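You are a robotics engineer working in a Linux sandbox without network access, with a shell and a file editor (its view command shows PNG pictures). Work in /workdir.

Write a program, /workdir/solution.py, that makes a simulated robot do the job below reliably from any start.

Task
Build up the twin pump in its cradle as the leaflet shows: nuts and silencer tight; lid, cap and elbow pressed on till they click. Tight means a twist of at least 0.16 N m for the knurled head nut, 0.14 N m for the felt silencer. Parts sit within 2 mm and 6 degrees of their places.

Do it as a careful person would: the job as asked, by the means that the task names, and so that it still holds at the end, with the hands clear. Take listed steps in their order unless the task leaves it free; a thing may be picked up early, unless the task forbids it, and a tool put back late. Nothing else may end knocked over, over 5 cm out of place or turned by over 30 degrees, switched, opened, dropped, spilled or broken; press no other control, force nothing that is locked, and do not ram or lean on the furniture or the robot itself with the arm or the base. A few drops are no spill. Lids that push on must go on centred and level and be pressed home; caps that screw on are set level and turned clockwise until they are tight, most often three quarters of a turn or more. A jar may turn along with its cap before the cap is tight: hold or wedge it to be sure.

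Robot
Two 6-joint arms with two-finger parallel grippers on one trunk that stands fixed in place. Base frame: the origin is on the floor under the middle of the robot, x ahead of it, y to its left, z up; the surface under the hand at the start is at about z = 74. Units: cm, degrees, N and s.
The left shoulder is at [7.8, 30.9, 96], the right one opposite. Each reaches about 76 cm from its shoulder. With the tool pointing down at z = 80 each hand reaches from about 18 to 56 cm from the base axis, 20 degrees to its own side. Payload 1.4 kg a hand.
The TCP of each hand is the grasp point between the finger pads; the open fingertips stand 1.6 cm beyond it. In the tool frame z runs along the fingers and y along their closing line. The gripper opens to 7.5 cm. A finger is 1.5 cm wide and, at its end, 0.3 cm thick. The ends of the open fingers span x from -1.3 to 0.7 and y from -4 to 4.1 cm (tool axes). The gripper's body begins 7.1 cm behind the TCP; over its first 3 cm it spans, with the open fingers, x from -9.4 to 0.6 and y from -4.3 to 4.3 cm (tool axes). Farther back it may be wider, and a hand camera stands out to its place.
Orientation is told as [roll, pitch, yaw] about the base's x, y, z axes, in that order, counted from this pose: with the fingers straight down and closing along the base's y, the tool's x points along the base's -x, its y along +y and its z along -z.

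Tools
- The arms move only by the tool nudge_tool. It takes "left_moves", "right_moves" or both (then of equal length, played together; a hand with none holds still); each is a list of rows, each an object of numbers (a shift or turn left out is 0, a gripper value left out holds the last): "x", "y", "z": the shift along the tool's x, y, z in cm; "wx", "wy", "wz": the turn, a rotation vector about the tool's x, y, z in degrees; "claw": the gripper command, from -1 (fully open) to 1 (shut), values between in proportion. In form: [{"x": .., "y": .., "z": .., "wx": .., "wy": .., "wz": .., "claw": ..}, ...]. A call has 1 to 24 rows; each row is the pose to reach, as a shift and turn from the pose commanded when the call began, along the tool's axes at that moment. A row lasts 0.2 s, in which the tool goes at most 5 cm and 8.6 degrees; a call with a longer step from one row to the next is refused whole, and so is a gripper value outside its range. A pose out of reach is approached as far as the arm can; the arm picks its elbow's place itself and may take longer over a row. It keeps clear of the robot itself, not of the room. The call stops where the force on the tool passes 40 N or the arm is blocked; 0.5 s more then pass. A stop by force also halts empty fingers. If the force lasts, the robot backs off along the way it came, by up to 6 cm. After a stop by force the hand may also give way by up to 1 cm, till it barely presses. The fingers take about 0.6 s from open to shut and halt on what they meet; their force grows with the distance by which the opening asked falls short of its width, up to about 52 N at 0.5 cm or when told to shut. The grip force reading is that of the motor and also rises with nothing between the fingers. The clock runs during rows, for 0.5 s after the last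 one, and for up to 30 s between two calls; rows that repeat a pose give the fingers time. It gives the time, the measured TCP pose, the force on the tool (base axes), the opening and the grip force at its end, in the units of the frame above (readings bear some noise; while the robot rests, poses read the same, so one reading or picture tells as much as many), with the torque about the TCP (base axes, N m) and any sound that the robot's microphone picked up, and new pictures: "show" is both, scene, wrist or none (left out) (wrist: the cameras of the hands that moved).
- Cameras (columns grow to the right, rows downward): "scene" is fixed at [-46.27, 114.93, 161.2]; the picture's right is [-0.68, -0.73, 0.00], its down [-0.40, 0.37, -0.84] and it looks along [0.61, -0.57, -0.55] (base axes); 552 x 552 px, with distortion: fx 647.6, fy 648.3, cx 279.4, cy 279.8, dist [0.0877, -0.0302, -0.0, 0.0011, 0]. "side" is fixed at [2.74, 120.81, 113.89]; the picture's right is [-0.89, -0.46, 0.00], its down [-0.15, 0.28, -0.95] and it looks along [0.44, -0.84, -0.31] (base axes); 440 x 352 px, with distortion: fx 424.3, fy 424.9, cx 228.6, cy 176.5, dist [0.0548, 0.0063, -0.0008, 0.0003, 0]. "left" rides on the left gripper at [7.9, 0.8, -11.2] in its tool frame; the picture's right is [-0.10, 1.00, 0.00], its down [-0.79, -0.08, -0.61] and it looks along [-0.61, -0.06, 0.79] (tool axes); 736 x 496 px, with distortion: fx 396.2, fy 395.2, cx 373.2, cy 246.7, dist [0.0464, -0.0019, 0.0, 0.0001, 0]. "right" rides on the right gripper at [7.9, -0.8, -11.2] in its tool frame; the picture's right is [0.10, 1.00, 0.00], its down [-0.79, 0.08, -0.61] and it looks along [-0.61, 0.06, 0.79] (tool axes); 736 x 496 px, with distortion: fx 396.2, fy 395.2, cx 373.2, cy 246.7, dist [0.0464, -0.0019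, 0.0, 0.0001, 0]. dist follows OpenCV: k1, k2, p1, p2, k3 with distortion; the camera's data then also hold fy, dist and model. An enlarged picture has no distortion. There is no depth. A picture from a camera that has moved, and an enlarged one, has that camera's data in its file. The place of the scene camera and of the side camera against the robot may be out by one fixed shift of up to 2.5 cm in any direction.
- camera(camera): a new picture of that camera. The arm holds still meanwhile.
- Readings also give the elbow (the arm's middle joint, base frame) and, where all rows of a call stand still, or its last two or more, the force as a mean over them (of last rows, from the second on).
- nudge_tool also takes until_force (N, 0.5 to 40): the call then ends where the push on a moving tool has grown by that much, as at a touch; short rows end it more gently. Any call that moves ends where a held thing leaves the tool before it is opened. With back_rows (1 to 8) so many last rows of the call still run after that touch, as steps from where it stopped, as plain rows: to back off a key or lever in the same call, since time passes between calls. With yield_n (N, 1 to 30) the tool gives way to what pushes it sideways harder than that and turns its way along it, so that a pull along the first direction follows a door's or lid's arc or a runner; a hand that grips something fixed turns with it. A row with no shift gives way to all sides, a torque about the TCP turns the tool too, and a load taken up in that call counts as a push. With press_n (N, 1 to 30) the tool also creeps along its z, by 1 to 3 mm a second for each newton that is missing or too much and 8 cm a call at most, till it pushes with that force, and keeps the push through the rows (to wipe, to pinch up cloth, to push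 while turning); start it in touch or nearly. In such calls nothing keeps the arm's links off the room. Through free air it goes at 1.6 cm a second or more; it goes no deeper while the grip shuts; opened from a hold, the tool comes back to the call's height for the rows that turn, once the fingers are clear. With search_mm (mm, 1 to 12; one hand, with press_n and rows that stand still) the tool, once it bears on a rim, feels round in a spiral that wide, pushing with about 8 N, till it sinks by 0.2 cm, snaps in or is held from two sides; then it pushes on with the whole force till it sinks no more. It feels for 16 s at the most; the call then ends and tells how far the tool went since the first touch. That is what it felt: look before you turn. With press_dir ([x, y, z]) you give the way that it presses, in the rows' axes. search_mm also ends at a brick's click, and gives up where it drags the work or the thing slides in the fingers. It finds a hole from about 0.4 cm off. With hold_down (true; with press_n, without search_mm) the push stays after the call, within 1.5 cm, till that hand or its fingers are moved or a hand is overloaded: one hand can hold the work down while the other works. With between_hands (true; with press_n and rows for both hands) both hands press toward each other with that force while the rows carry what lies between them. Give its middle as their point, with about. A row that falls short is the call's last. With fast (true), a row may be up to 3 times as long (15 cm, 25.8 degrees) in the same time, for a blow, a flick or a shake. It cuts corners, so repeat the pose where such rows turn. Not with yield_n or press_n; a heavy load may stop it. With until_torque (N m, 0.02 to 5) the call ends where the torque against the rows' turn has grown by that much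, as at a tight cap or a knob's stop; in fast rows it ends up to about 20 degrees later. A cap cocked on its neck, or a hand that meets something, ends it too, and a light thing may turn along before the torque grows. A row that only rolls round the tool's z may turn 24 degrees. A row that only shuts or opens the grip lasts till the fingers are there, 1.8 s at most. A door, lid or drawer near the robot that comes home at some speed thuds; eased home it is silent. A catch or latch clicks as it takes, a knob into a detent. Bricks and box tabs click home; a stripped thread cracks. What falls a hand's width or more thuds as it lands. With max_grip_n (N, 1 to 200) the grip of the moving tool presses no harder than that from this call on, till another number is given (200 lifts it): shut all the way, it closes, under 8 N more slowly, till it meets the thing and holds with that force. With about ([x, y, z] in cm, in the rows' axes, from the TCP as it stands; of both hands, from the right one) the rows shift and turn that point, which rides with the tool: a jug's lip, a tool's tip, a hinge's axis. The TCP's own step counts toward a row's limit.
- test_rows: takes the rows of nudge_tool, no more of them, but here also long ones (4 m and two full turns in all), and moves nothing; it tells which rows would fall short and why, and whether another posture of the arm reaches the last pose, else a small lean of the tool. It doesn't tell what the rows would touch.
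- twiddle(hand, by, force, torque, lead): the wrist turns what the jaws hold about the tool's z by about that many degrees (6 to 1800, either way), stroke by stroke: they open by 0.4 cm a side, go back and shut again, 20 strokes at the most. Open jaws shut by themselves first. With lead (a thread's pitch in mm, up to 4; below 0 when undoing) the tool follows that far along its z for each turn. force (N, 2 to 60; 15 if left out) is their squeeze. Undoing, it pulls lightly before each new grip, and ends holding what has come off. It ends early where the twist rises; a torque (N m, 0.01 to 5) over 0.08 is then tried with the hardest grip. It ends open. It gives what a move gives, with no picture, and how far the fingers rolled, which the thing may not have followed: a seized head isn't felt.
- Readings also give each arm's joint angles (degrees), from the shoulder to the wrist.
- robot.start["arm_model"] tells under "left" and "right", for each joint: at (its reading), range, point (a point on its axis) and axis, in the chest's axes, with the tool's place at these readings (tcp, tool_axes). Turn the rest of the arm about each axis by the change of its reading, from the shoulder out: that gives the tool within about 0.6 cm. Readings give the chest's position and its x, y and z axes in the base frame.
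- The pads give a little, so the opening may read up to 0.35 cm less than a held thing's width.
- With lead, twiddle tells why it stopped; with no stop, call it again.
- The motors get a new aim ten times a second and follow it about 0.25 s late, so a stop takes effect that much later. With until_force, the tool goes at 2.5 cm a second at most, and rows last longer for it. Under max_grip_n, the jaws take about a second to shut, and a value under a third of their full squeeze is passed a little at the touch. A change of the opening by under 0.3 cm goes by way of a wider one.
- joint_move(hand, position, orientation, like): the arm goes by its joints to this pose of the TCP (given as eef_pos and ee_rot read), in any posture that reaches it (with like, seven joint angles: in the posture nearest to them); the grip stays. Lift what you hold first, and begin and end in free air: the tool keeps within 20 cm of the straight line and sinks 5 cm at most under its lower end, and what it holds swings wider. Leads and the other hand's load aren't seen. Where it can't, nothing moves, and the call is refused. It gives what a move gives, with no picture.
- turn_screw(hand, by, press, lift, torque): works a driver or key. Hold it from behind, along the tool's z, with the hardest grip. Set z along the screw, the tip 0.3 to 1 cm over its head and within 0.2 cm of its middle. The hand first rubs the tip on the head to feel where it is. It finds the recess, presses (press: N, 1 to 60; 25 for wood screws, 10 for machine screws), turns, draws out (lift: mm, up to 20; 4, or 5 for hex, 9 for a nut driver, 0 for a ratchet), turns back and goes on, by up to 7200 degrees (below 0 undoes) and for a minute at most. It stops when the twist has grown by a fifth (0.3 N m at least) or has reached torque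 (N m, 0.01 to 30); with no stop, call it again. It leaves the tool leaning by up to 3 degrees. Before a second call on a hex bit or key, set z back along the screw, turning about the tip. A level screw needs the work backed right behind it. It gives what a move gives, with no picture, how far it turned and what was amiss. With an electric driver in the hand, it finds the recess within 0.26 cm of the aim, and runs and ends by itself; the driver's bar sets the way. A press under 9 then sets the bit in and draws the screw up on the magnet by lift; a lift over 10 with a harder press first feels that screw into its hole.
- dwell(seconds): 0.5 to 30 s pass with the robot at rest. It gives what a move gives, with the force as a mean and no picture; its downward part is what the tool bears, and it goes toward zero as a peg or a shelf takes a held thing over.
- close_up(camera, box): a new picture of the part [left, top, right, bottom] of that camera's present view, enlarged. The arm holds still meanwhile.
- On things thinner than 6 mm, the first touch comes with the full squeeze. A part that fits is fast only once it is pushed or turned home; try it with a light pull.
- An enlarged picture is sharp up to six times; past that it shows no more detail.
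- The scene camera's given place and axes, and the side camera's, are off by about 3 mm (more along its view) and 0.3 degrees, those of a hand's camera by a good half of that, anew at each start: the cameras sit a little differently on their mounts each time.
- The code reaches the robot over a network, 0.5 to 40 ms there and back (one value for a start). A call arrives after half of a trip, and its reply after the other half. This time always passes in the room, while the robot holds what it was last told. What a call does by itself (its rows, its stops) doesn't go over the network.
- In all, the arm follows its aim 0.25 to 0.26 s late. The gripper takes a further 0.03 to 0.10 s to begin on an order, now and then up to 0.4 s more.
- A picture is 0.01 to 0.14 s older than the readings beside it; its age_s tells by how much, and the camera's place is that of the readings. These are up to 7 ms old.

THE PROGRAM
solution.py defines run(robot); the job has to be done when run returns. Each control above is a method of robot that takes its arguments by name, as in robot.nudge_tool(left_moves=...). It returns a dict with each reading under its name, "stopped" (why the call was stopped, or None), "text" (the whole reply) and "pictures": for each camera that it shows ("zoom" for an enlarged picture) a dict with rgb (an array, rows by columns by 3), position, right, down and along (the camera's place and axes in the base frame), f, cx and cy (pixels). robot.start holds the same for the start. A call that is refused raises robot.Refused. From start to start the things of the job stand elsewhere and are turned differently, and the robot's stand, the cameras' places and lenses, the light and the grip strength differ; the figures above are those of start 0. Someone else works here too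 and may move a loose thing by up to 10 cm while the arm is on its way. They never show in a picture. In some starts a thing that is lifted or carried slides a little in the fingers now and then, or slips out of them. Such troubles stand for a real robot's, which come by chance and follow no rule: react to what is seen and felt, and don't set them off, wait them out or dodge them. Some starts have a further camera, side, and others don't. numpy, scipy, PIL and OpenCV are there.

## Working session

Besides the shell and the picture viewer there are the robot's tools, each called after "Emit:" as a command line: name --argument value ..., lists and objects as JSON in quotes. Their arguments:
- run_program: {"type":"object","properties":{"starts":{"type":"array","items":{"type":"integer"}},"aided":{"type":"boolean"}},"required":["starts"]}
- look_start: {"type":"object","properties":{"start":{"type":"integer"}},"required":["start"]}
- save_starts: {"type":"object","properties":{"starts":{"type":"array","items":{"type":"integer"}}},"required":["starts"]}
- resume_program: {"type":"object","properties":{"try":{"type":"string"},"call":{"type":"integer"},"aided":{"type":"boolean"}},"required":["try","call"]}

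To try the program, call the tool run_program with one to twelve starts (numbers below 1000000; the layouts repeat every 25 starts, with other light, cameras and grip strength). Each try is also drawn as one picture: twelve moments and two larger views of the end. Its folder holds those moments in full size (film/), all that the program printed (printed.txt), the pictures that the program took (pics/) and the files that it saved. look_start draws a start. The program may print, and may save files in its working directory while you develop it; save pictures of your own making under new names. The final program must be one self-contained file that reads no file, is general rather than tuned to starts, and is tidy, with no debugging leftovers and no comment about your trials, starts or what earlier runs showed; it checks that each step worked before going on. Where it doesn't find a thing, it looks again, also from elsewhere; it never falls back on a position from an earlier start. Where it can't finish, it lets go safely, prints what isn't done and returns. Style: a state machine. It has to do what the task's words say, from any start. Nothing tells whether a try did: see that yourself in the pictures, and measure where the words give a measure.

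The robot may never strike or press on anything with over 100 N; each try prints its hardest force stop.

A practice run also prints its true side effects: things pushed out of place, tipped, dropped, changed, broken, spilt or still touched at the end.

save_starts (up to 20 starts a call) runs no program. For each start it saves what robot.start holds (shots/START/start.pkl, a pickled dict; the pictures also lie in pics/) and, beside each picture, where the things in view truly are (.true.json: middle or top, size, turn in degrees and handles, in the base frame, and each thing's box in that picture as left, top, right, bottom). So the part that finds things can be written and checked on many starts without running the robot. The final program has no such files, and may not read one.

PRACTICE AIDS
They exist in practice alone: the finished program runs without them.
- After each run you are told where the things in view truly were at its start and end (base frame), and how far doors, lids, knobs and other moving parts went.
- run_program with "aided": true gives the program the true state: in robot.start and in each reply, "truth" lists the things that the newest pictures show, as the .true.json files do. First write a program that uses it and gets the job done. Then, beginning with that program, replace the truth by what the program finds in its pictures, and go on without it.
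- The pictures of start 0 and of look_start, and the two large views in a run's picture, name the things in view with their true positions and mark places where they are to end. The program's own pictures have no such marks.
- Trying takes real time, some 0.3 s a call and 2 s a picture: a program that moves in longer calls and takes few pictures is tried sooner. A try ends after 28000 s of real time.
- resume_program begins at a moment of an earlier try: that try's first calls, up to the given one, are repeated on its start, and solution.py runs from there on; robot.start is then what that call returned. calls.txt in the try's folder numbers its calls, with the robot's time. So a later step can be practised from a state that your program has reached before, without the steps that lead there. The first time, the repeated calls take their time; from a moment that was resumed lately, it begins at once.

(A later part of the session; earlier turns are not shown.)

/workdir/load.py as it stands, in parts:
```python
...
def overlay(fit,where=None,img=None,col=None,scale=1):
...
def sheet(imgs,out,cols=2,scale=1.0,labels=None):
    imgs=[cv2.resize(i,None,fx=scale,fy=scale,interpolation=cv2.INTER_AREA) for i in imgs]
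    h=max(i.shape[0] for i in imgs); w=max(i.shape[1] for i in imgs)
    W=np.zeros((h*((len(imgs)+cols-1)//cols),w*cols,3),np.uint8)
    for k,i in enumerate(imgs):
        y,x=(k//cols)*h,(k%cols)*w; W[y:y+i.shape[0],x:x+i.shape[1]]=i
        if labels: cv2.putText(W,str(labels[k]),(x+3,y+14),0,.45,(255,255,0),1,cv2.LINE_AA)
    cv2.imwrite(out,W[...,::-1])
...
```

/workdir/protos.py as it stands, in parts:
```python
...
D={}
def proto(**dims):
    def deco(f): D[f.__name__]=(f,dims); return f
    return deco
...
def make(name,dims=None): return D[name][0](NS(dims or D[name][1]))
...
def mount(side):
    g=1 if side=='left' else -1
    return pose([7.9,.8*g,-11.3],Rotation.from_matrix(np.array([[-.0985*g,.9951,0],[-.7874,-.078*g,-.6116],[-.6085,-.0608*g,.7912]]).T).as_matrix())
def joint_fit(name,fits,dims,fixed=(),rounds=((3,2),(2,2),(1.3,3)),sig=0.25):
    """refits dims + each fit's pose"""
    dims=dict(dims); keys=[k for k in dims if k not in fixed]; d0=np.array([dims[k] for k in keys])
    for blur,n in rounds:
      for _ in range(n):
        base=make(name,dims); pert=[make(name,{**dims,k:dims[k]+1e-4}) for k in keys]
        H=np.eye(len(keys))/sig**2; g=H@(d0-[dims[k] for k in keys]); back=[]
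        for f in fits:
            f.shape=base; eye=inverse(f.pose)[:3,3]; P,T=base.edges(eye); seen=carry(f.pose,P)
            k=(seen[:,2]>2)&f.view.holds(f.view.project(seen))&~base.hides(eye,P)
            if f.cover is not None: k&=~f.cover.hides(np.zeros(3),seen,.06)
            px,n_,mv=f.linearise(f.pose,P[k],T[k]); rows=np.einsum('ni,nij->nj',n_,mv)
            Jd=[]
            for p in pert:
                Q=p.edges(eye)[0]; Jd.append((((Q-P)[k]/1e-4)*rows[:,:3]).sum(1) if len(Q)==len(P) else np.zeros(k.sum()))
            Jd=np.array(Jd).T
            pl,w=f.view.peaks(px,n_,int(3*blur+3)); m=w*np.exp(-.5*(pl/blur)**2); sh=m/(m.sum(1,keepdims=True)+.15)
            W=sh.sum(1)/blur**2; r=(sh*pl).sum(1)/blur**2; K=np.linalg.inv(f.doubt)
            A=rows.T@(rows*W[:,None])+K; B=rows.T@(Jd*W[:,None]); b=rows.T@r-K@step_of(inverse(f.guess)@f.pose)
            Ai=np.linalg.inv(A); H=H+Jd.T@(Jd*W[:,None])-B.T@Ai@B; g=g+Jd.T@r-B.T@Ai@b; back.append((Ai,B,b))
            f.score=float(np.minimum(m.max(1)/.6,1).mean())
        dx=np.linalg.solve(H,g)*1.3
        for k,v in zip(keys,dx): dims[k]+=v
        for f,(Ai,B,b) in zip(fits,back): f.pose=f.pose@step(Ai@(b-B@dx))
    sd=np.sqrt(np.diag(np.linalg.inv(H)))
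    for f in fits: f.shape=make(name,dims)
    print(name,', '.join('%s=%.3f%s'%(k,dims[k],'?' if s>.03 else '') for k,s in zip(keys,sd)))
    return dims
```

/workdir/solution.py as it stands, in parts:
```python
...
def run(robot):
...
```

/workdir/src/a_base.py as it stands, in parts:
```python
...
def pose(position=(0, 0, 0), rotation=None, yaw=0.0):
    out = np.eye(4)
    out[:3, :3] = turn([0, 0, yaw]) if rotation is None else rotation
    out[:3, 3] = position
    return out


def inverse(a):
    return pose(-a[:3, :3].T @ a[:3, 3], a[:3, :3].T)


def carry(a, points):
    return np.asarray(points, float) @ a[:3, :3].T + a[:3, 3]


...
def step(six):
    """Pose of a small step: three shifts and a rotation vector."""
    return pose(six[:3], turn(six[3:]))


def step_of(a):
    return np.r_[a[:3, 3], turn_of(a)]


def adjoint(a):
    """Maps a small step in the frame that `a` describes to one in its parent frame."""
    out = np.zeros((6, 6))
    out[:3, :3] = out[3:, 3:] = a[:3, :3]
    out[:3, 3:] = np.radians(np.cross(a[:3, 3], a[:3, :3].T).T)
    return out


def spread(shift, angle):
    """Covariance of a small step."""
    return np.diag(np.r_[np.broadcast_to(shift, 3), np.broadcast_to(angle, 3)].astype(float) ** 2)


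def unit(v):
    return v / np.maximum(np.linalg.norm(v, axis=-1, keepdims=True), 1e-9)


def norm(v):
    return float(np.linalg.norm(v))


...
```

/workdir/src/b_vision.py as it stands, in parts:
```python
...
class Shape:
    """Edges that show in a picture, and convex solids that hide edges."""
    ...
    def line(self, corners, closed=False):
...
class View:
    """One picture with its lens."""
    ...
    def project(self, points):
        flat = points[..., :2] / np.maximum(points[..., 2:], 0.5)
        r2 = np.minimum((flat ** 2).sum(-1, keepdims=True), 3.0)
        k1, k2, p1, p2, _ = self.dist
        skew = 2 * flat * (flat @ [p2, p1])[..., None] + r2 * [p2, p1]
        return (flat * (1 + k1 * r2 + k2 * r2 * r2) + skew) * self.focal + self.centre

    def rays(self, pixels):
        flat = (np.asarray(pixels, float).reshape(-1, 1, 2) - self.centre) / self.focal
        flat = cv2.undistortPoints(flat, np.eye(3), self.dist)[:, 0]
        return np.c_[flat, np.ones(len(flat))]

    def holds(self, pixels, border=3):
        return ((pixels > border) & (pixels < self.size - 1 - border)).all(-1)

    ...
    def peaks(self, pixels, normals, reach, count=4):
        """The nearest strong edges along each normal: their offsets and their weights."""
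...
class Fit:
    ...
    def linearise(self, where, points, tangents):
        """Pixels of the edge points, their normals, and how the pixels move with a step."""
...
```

View /tmp/m.png

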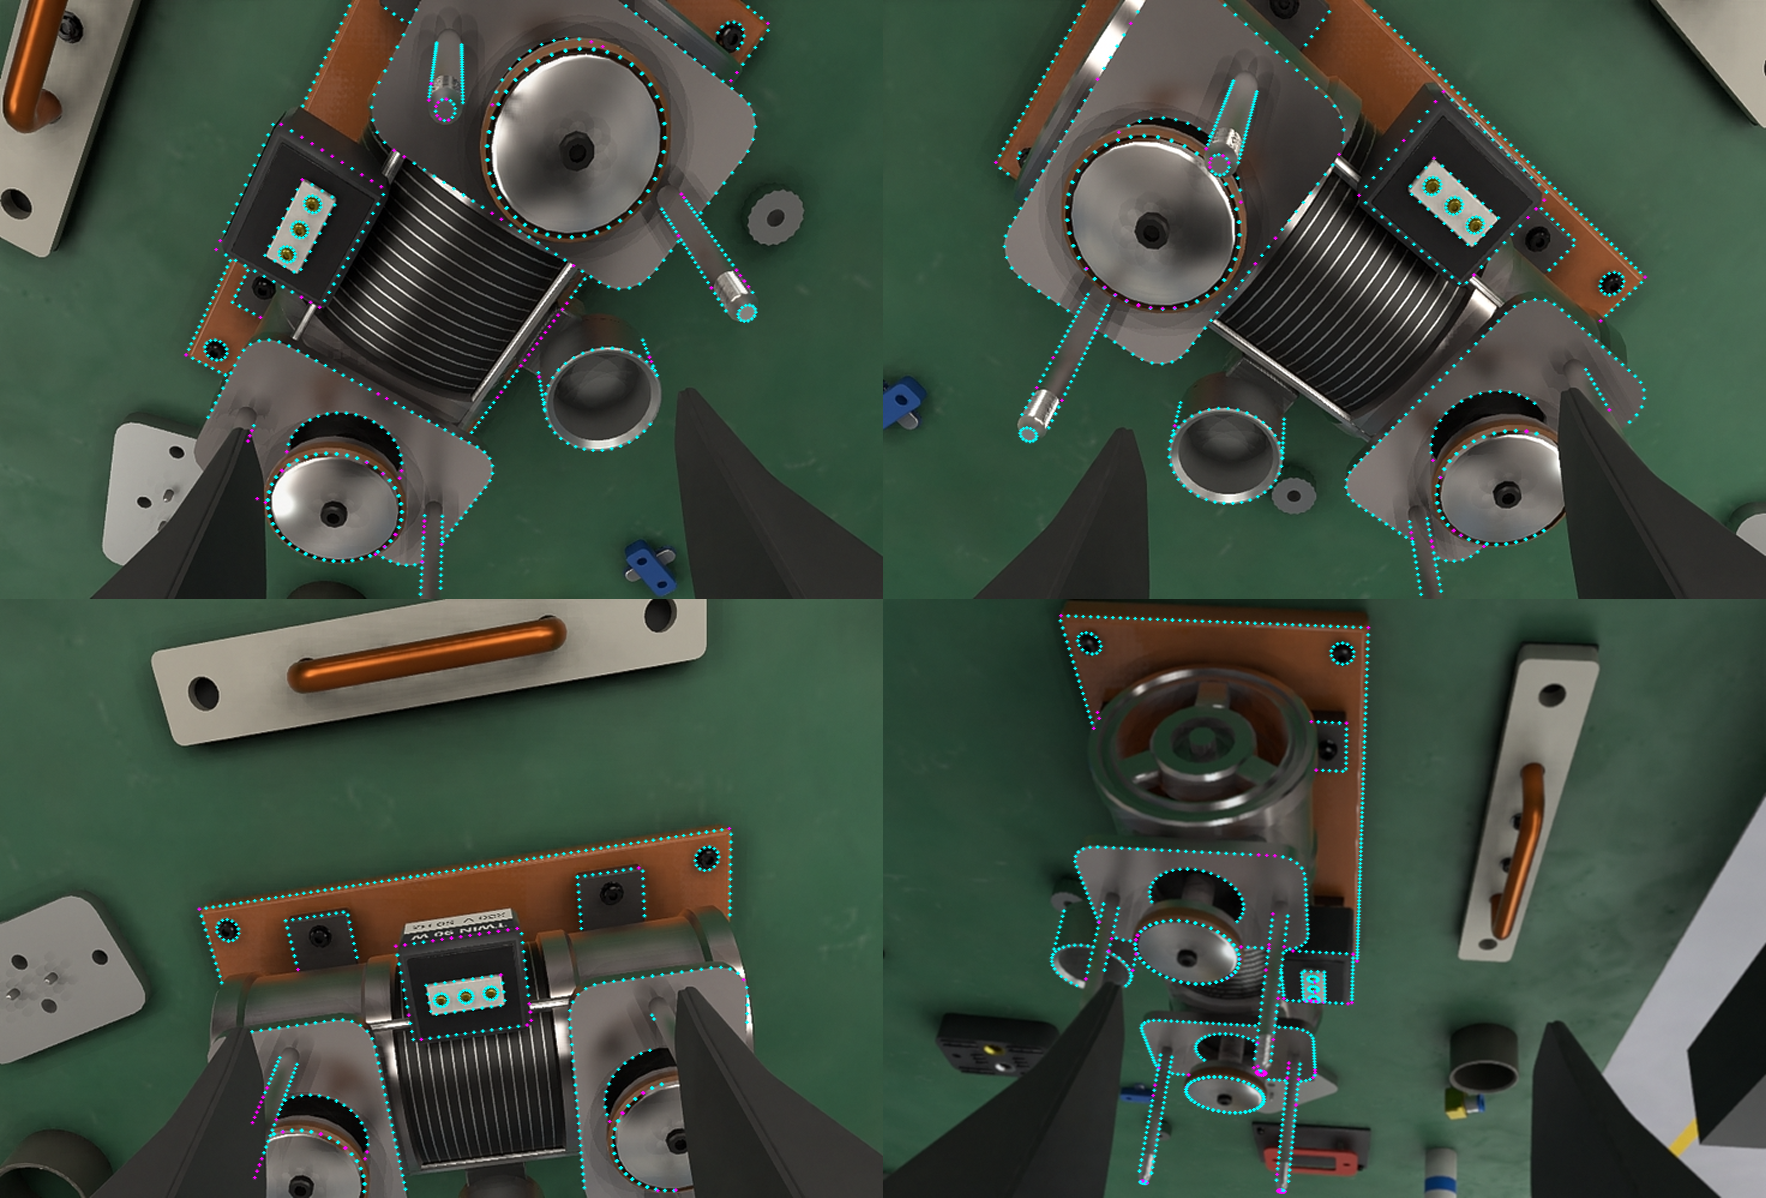

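```bash
cd /workdir
cat > /tmp/f3.py <<'E'
from protos import *
log=pickle.load(open('runs/008_start15/log.pkl','rb'))
F=[o for o in log if o.get('tag')=='fing']
v=View(F[0]['pictures']['left']); M=inverse(pose(F[0]['left_eef_pos'],Rotation.from_euler('xyz',F[0]['left_ee_rot'],degrees=True).as_matrix()@np.diag([-1,1,-1])))@v.stated
print(M.round(4))
def tri(a,b,g):
    ra,rb=v.rays([a,b])@M[:3,:3].T; s=np.linalg.lstsq(np.c_[ra,-rb],[0,g*3.735,0],rcond=None)[0]; return M[:3,3]+rb*s[1], norm(ra*s[0]-rb*s[1]-[0,g*3.735,0])
for n,a,b,g in (('tipR',(481,189),(372,199),1),('tipL',(266,208),(369,199),-1),('outR',(646,320),(474,350),1),('baseLo',(82,406),(259,392),-1),('baseLi',(172,399),(355,387),-1),('carr',(383,402),(200,409),1),('carr2',(683,377),(484,387),1)):
    print(n,*tri(a,b,g))
def onplane(p,y):
    r=v.rays([p])[0]@M[:3,:3].T; return M[:3,3]+r*(y-M[1,3])/r[1]
for p in ((269,208),(277,235),(274,445),(205,441),(172,399),(262,213),(225,290),(188,368)): print(p,onplane(p,-3.735))
for p in ((477,190),(476,215),(498,383),(545,380),(563,343)): print(p,onplane(p,3.735))
sheet([F[0]['pictures']['left']['rgb'][170:496,60:400],F[0]['pictures']['left']['rgb'][170:496,380:720]],'/tmp/m.png',2,2.5)
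# leaflet
pts={4:[(179,96),(300,44),(237,218),(340,155)],3:[(202,112),(328,27),(259,229),(366,137)],5:[(120,131),(217,43),(182,238),(271,137)]}
for k in range(4):
    A=np.zeros((3,3));b=np.zeros(3)
    for s,pp in pts.items():
        st=pickle.load(open(f'shots/{s}/start.pkl','rb')); vv=View(st['pictures']['scene']); pipe=[t for t in json.load(open(f'shots/{s}/pics/000_scene.true.json'))['things'] if 'pipe' in t['name']][0]['centre']
        f=Fit(vv,make('pump'),inverse(vv.stated)@pose([pipe[0]+14,pipe[1],74]),spread(1.2,.15)).run(); W=inverse(f.pose)
        r=unit(W[:3,:3]@vv.rays([pp[k]])[0]); P=np.eye(3)-np.outer(r,r); A+=P; b+=P@W[:3,3]
        if k>1: print('  table',W[:3,3]-r*W[2,3]/r[2],f.score)
        if k==0 and s==4:
            for p in ((0,318),(100,234),(170,176),(180,193),(0,497),(362,545),(470,275)):
                r=W[:3,:3]@vv.rays([p])[0]; print(p,W[:3,3]-r*W[2,3]/r[2])
    print(np.linalg.solve(A,b))
E
./py /tmp/f3.py
```

```text
[[ -0.1   -0.79  -0.61   8.  ]
 [  1.    -0.08  -0.06   0.79]
 [ -0.    -0.61   0.79 -11.27]
 [  0.     0.     0.     1.  ]]
tipR [0.94 0.06 0.66] 0.022783976732992216
tipL [ 0.78 -0.06  0.95] 0.017865161388814114
outR [ 0.64  2.31 -5.7 ] 0.4461328049393171
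baseLo [ 0.78 -2.3  -6.53] 0.02576798712420285
baseLi [ 0.98 -0.25 -6.69] 0.0015750896122514008
carr [ 0.75 -3.45 -6.81] 0.07926785582855239
carr2 [ 0.67  2.32 -6.63] 0.038799348777310366
(269, 208) [ 0.67 -3.73  1.07]
(277, 235) [-0.53 -3.73  1.04]
(274, 445) [-4.87 -3.73 -4.8 ]
(205, 441) [-0.4  -3.73 -6.87]
(172, 399) [ 1.36 -3.73 -6.93]
(262, 213) [ 0.97 -3.73  0.27]
(225, 290) [ 1.19 -3.73 -3.76]
(188, 368) [ 1.29 -3.73 -6.19]
(477, 190) [0.76 3.73 0.95]
(476, 215) [-0.2   3.73  0.83]
(498, 383) [-3.85  3.73 -3.65]
(545, 380) [ 0.14  3.73 -6.2 ]
(563, 343) [ 1.69  3.73 -6.45]
(0, 318) [43.48 42.42  0.  ]
(100, 234) [49.38 14.11  0.  ]
(170, 176) [ 54.73 -13.8    0.  ]
(180, 193) [46.94 -8.93  0.  ]
(0, 497) [12.93 63.22  0.  ]
(362, 545) [-29.8   42.08   0.  ]
(470, 275) [-22.48 -17.65   0.  ]
[ 40.26 -11.4   26.71]
[ 35.48 -51.53  27.6 ]
  table [28.67 -8.01  0.  ] 0.7456988878305778
  table [ 26.52 -12.31   0.  ] 0.6509933233418806
  table [ 26.89 -14.89   0.  ] 0.8186554041330938
[26.11 -9.87  2.05]
  table [ 24.6  -48.52   0.  ] 0.7456988878305778
  table [ 22.42 -53.9    0.  ] 0.6509933233418806
  table [ 22.03 -60.89   0.  ] 0.8186554041330938
[ 21.64 -51.11   2.59]
```

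View /tmp/m.png

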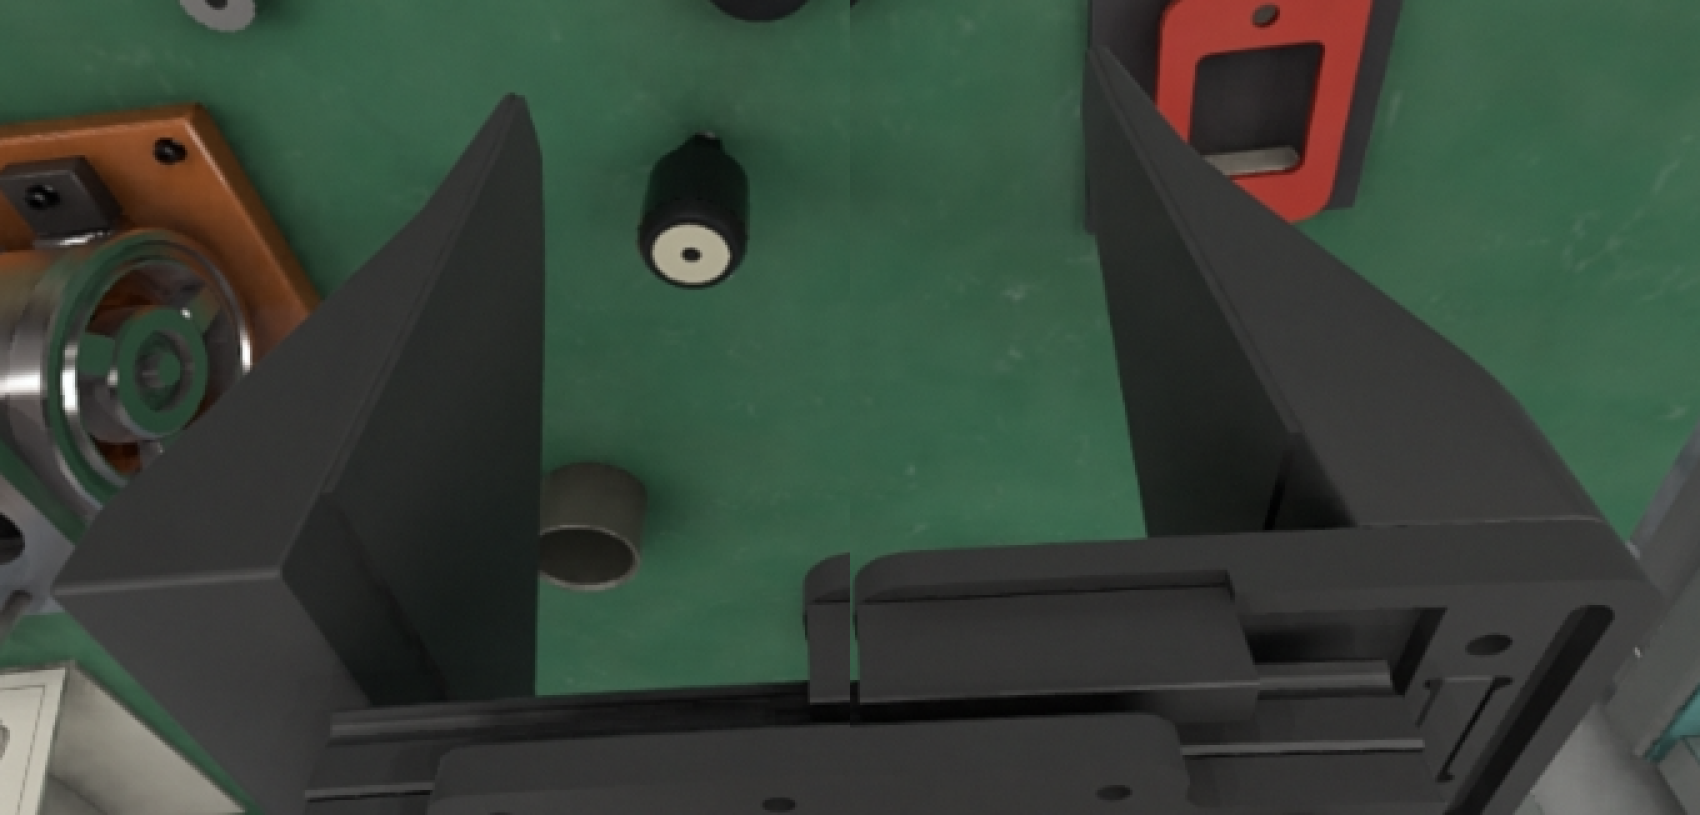

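```bash
cd /workdir; cat >> protos.py <<'E'
def read_pose(o,side): return pose(o[side+'_eef_pos'],Rotation.from_euler('xyz',o[side+'_ee_rot'],degrees=True).as_matrix()@np.diag([-1,1,-1]))
WID=[7.5]
@proto(xa=.75,za=.95,ta=.2,xb=-.45,zb=1.0,xk=.78,tk=.8,zk=-1.3,xs=.7,ts=2.3,zs=-5.4,xd=-4.3,yd=0.0,zd=-4.1,xc=.8,zc=-6.6,tc=2.35,yc=.2,xq=.75,zq=-6.75,yq=-3.45)
def fingers(d):
    s=Shape(.25); w=WID[0]/2
    for g in (-1,1):
        def P(x,y,z): return (x,g*(w+y),z)
        s.line([P(d.xa,d.ta,d.za-.1),P(d.xk,d.tk,d.zk)]).line([P(d.xk,d.tk,d.zk),P(d.xs,d.ts,d.zs)])
        if w>1.2:
            s.line([P(d.xa-.15,0,d.za),P(d.xb,0,d.zb)]).line([P(d.xb,0,d.zb),P(d.xd,d.yd,d.zd)] if g<0 else [P(d.xb,0,d.zb),P(.75*d.xd+.25*d.xb,.75*d.yd,.75*d.zd+.25*d.zb)])
        s.spacing=.05; s.line([P(d.xa,0.03,d.za),P(d.xa,d.ta-.03,d.za)]); s.spacing=.25
    s.line([(d.xc,-w-d.yc-.1,d.zc),(d.xc,-w-d.tc+.1,d.zc)])
    s.line([(d.xq,w+d.yq+.3,d.zq+.3),(d.xq,w-.6,d.zq+.3)])
    return s
E
cat > /tmp/f4.py <<'E'
from protos import *
import protos
log=pickle.load(open('runs/008_start15/log.pkl','rb'))
from scipy.optimize import least_squares
items=[]
for i,o in enumerate(log):
    if o.get('tag')=='fing':
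        side=o['side']; w=o[side+'_width']
        for p in (o['pictures'][side],log[i+1]['pictures']['zoom']): items.append((View(p),w,side))
for s in range(25):
    st=pickle.load(open(f'shots/{s}/start.pkl','rb'))
    for side in ('left','right'):
        if s==0: print(side,(inverse(read_pose(st,side))@View(st['pictures'][side]).stated).round(4))
        if s%2==0: items.append((View(st['pictures'][side]),st[side+'_width'],side+str(s)))
groups=sorted({k for _,_,k in items}); M={k:inverse(mount(k.rstrip('0123456789'))) for k in groups}; M0=dict(M)
dims=dict(D['fingers'][1]); keys=list(dims); d0=np.array(list(dims.values()))
K=np.linalg.inv(spread(.1,.4))
for blur in (6,6,4,4,3,3,2,2,1.5,1.2,1.2,1.2,1.2):
    n=len(keys)+6*len(groups); H=np.zeros((n,n)); g=np.zeros(n); nk=len(keys)
    H[:nk,:nk]=np.eye(nk)/.2**2; g[:nk]=(d0-list(dims.values()))/.2**2
    for j,k in enumerate(groups):
        A=adjoint(M0[k]); Kk=A.T@K@A; sl=slice(nk+6*j,nk+6*j+6); H[sl,sl]+=Kk; g[sl]-=Kk@step_of(inverse(M0[k])@M[k])
    sc=[]
    for v,w,k in items:
        WID[0]=w; b=make('fingers',dims); f=Fit(v,b,M[k],None); P,T=b.points,b.tangents
        ok=v.holds(v.project(carry(M[k],P))); px,nn,mv=f.linearise(M[k],P[ok],T[ok]); rows=np.einsum('ni,nij->nj',nn,mv)
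        J=np.zeros((ok.sum(),n)); j=groups.index(k); J[:,nk+6*j:nk+6*j+6]=rows
        for a,key in enumerate(keys):
            Q=make('fingers',{**dims,key:dims[key]+1e-5}).points
            if len(Q)==len(P): J[:,a]=(((Q-P)[ok]/1e-5)*rows[:,:3]).sum(1)
        pl,ww=v.peaks(px,nn,int(3*blur+3)); m=ww*np.exp(-.5*(pl/blur)**2); sh=m/(m.sum(1,keepdims=True)+.15)
        H+=J.T@(J*sh.sum(1)[:,None])/blur**2; g+=J.T@(sh*pl).sum(1)/blur**2; sc.append(np.minimum(m.max(1)/.6,1).mean())
    dx=np.linalg.solve(H,g)
    for a,key in enumerate(keys): dims[key]+=dx[a]
    for j,k in enumerate(groups): M[k]=M[k]@step(dx[nk+6*j:nk+6*j+6])
print({k:round(float(v),3) for k,v in dims.items()}); print(np.round(sc,2))
E=np.array([step_of(inverse(M[k])@M0[k]) if 0 else step_of(M0[k]@inverse(M[k])) for k in groups]); print(E.mean(0),E.std(0)); print(E[:4])
im=[]
for v,w,k in (items[0],items[1],items[4],items[7],items[8],items[20]):
    WID[0]=w; im.append(overlay(Fit(v,make('fingers',dims),M[k],None)))
sheet(im,'/tmp/m.png',2)
E
./py /tmp/f4.py
```

```text
left [[ -0.1   -0.79  -0.61   7.76]
 [  1.    -0.08  -0.06   0.75]
 [ -0.    -0.61   0.79 -11.25]
 [  0.     0.     0.     1.  ]]
right [[  0.1   -0.79  -0.61   7.84]
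 [  1.     0.08   0.06  -0.73]
 [ -0.    -0.61   0.79 -11.37]
 [  0.     0.     0.     1.  ]]
{'xa': 0.562, 'za': 1.516, 'ta': 0.299, 'xb': -0.823, 'zb': 1.398, 'xk': 0.837, 'tk': 0.614, 'zk': -1.551, 'xs': 0.873, 'ts': 2.177, 'zs': -5.448, 'xd': -4.631, 'yd': 0.066, 'zd': -3.86, 'xc': 1.143, 'zc': -6.701, 'tc': 2.35, 'yc': 0.2, 'xq': 1.154, 'zq': -7.108, 'yq': -3.45}
[0.85 0.77 0.95 0.92 0.92 0.68 0.79 0.47 0.87 0.77 0.87 0.92 0.8  0.56 0.71 0.53 0.9  0.85 0.88 0.87 0.89 0.88 0.86 0.88 0.94 0.87 0.93 0.83 0.86 0.88 0.91 0.82 0.88
 0.82 0.89 0.84 0.92 0.54 0.91 0.86 0.88 0.81]
[-0.    0.01 -0.    0.    0.04  0.01] [0.08 0.11 0.15 0.3  0.2  0.19]
[[-0.1  -0.03  0.15  0.73  0.53  0.12]
 [-0.07  0.14 -0.06  0.01 -0.08  0.09]
 [-0.05  0.23 -0.03  0.39  0.01 -0.03]
 [-0.01 -0.08 -0.35 -0.15  0.41 -0.24]]
```

View /tmp/m.png

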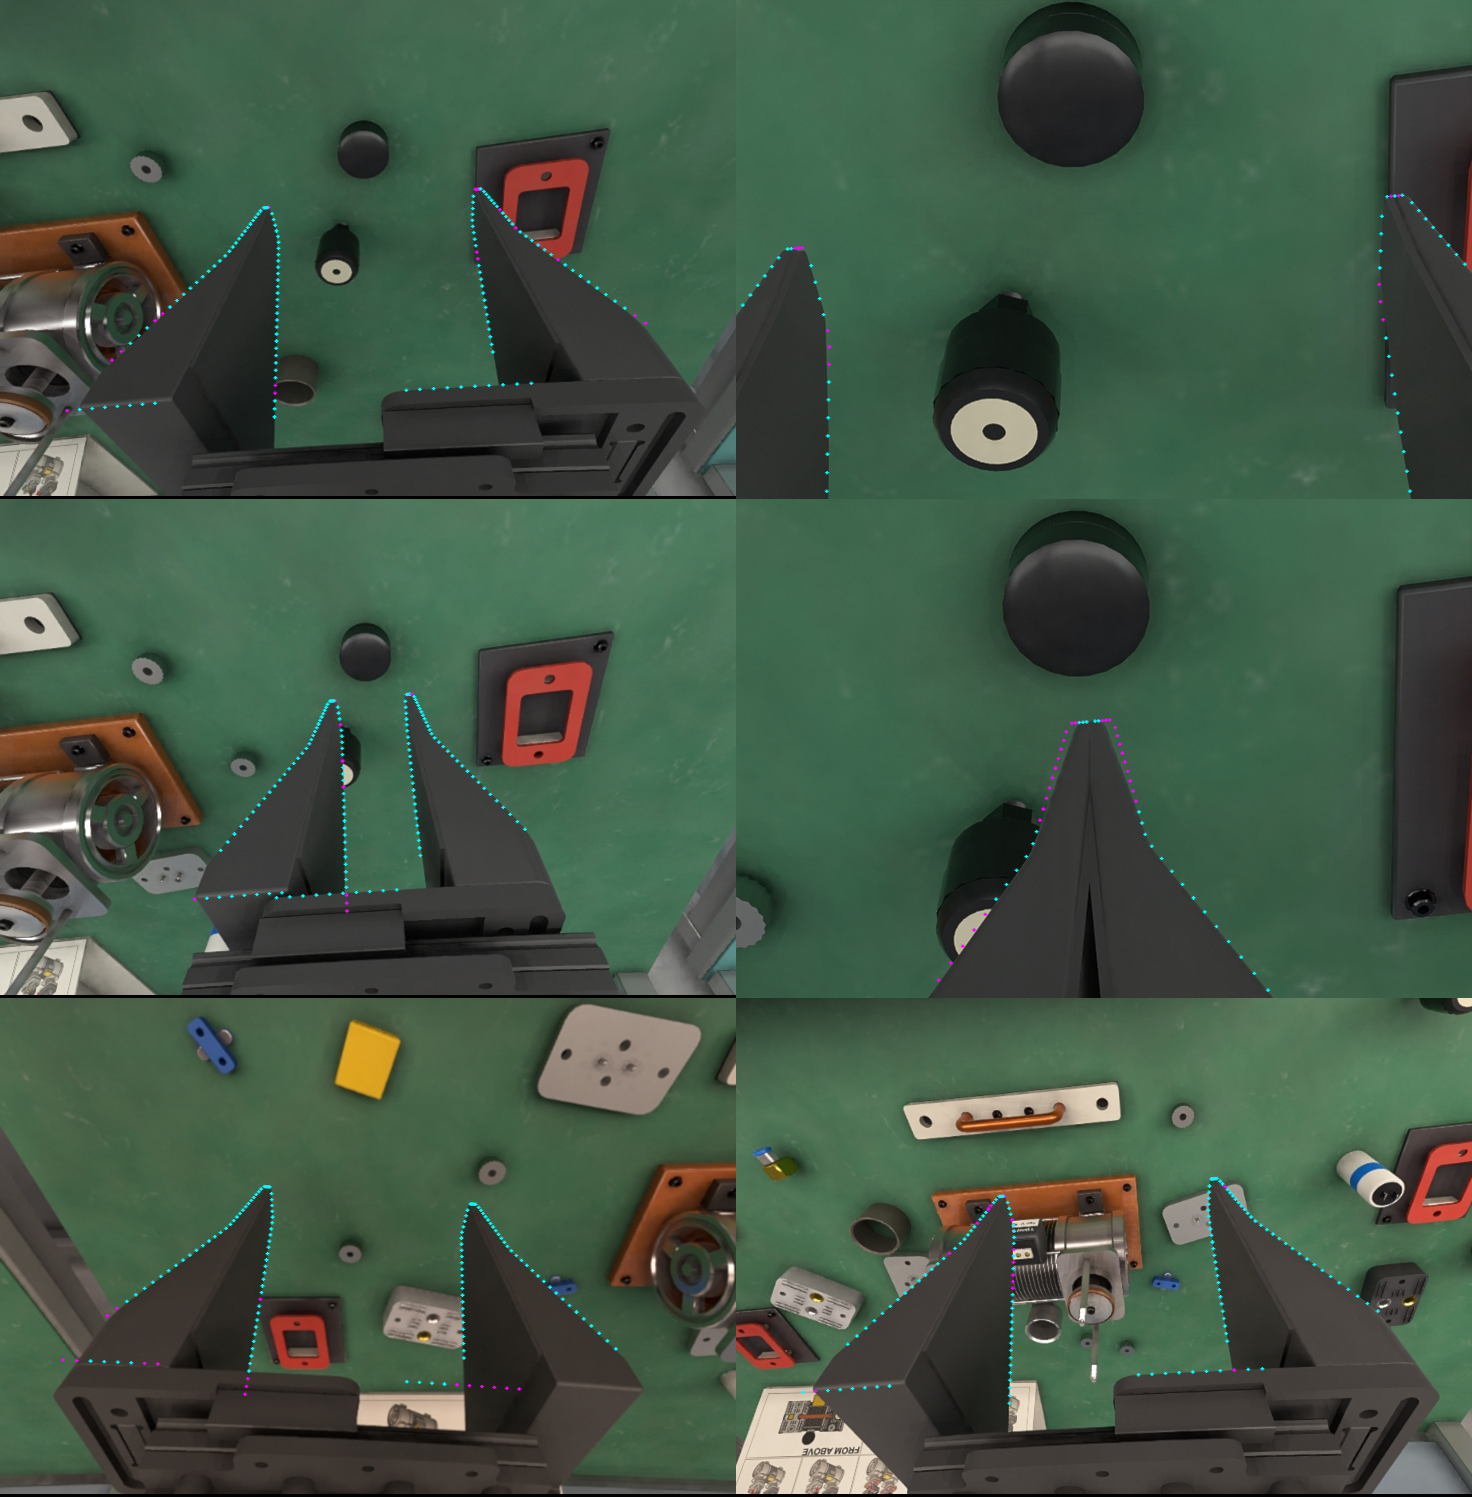

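```bash
cd /workdir; python3 - <<'E'
import re
s=open('protos.py').read()
s=s.replace("xa=.75,za=.95,ta=.2,xb=-.45,zb=1.0,xk=.78,tk=.8,zk=-1.3,xs=.7,ts=2.3,zs=-5.4,xd=-4.3,yd=0.0,zd=-4.1,xc=.8,zc=-6.6,tc=2.35,yc=.2,xq=.75,zq=-6.75,yq=-3.45","xa=.56,za=1.5,ta=.3,xb=-.8,zb=1.4,yb=0.,ya=0.,xk=.8,tk=.62,zk=-1.5,xs=.87,ts=2.2,zs=-5.4,xd=-4.6,yd=0.05,zd=-3.9,xc=1.0,zc=-6.6,xq=.9,zq=-6.6")
s=s.replace("WID=[7.5]","WID=[7.5,1]").replace("def P(x,y,z): return (x,g*(w+y),z)","def P(x,y,z): return (x,g*(w+y)*WID[1],z)")
s=s.replace("s.line([P(d.xa-.15,0,d.za),P(d.xb,0,d.zb)]).line([P(d.xb,0,d.zb),P(d.xd,d.yd,d.zd)] if g<0 else [P(d.xb,0,d.zb),P(.75*d.xd+.25*d.xb,.75*d.yd,.75*d.zd+.25*d.zb)])","s.line([P(d.xa-.15,d.ya,d.za),P(d.xb,d.yb,d.zb)]).line([P(d.xb,d.yb,d.zb),P(d.xd,d.yd,d.zd)] if g<0 and w>3 else [P(d.xb,d.yb,d.zb),P(.7*d.xd+.3*d.xb,.7*d.yd+.3*d.yb,.7*d.zd+.3*d.zb)])")
s=s.replace("""    s.line([(d.xc,-w-d.yc-.1,d.zc),(d.xc,-w-d.tc+.1,d.zc)])
    s.line([(d.xq,w+d.yq+.3,d.zq+.3),(d.xq,w-.6,d.zq+.3)])""","""    m=WID[1]
    s.line([(d.xc,m*(-w-.4),d.zc),(d.xc,m*(-w-2.0),d.zc)])
    s.line([(d.xq,m*max(w-3.1,-w+.5),d.zq),(d.xq,m*(w-.6),d.zq)])""")
open('protos.py','w').write(s)
s=open('/tmp/f4.py').read()
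s=s.replace("if o.get('tag')=='fing':","if o.get('tag')=='fing' and o[o['side']+'_width']>1:").replace("WID[0]=w;","WID[:]=w,(1 if 'left' in k else -1);")
s=s.replace("        if s==0: print(side,(inverse(read_pose(st,side))@View(st['pictures'][side]).stated).round(4))","        ST[side+str(s)]=inverse(read_pose(st,side))@View(st['pictures'][side]).stated").replace("items=[]","items=[];ST={}").replace("if s%2==0: items","if s!=15: items")
s=s.replace("im=[]","""S=np.array([step_of(ST[k if k in ST else k+'15']@M0[k]) for k in groups])
E2=np.array([np.r_[inverse(M[k])[:3,3]-inverse(M0[k])[:3,3],e[3:]] for k,e in zip(groups,E)]); S2=np.array([np.r_[ST[k if k in ST else k+'15'][:3,3]-inverse(M0[k])[:3,3],e[3:]] for k,e in zip(groups,S)])
print('true sd',E2.std(0),'stated sd',S2.std(0),'corr',np.array([np.corrcoef(E2[:,i],S2[:,i])[0,1] for i in range(6)]))
for side in ('left','right'):
    Z=np.array([ST[side+str(s)] for s in range(25)]).mean(0); print(side,Z[:3].round(4).tolist())
im=[]""").replace("items[0],items[1],items[4],items[7],items[8],items[20]","items[5],items[10]").replace("K=np.linalg.inv(spread(.1,.4))","K=np.linalg.inv(spread(.15,.4))")
open('/tmp/f4.py','w').write(s)
E
./py /tmp/f4.py
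```

```text
{'xa': 0.587, 'za': 1.479, 'ta': 0.296, 'xb': -0.777, 'zb': 1.32, 'yb': -0.012, 'ya': -0.012, 'xk': 0.649, 'tk': 0.722, 'zk': -1.274, 'xs': 0.719, 'ts': 2.325, 'zs': -5.353, 'xd': -4.743, 'yd': 0.096, 'zd': -3.788, 'xc': 1.145, 'zc': -6.574, 'xq': 1.119, 'zq': -6.756}
[0.87 0.78 0.96 0.94 0.98 0.91 0.98 0.89 0.95 0.93 0.97 0.95 0.9  0.95 0.97 0.94 0.91 0.75 0.93 0.98 0.93 0.95 0.94 0.94 0.9  0.95 0.88 0.97 0.95 0.97 0.85 0.93 0.94
 0.93 0.95 0.89 0.89 0.96 0.91 0.92 0.94 0.93 0.91 0.94 0.95 0.96 0.92 0.92 0.89 0.95 0.95 0.76 0.9  0.97 0.91 0.95 0.87 0.94 0.9  0.92]
[-0.    0.   -0.   -0.    0.07 -0.  ] [0.08 0.09 0.14 0.24 0.14 0.09]
[[-0.05 -0.12  0.12  0.4   0.35  0.12]
 [-0.05  0.12 -0.03 -0.04 -0.14  0.04]
 [-0.26 -0.02 -0.08  0.14 -0.07  0.13]
 [-0.04  0.23  0.01  0.43 -0.02 -0.03]]
true sd [0.12 0.08 0.12 0.24 0.14 0.09] stated sd [0.07 0.06 0.05 0.06 0.06 0.1 ] corr [ 0.1   0.19  0.15  0.01 -0.12  0.14]
left [[-0.0975, -0.7869, -0.6093, 7.904], [0.9952, -0.0769, -0.0599, 0.7992], [0.0003, -0.6123, 0.7907, -11.248]]
right [[0.097, -0.787, -0.6093, 7.9106], [0.9953, 0.0768, 0.0593, -0.7648], [0.0001, -0.6122, 0.7907, -11.3505]]
```

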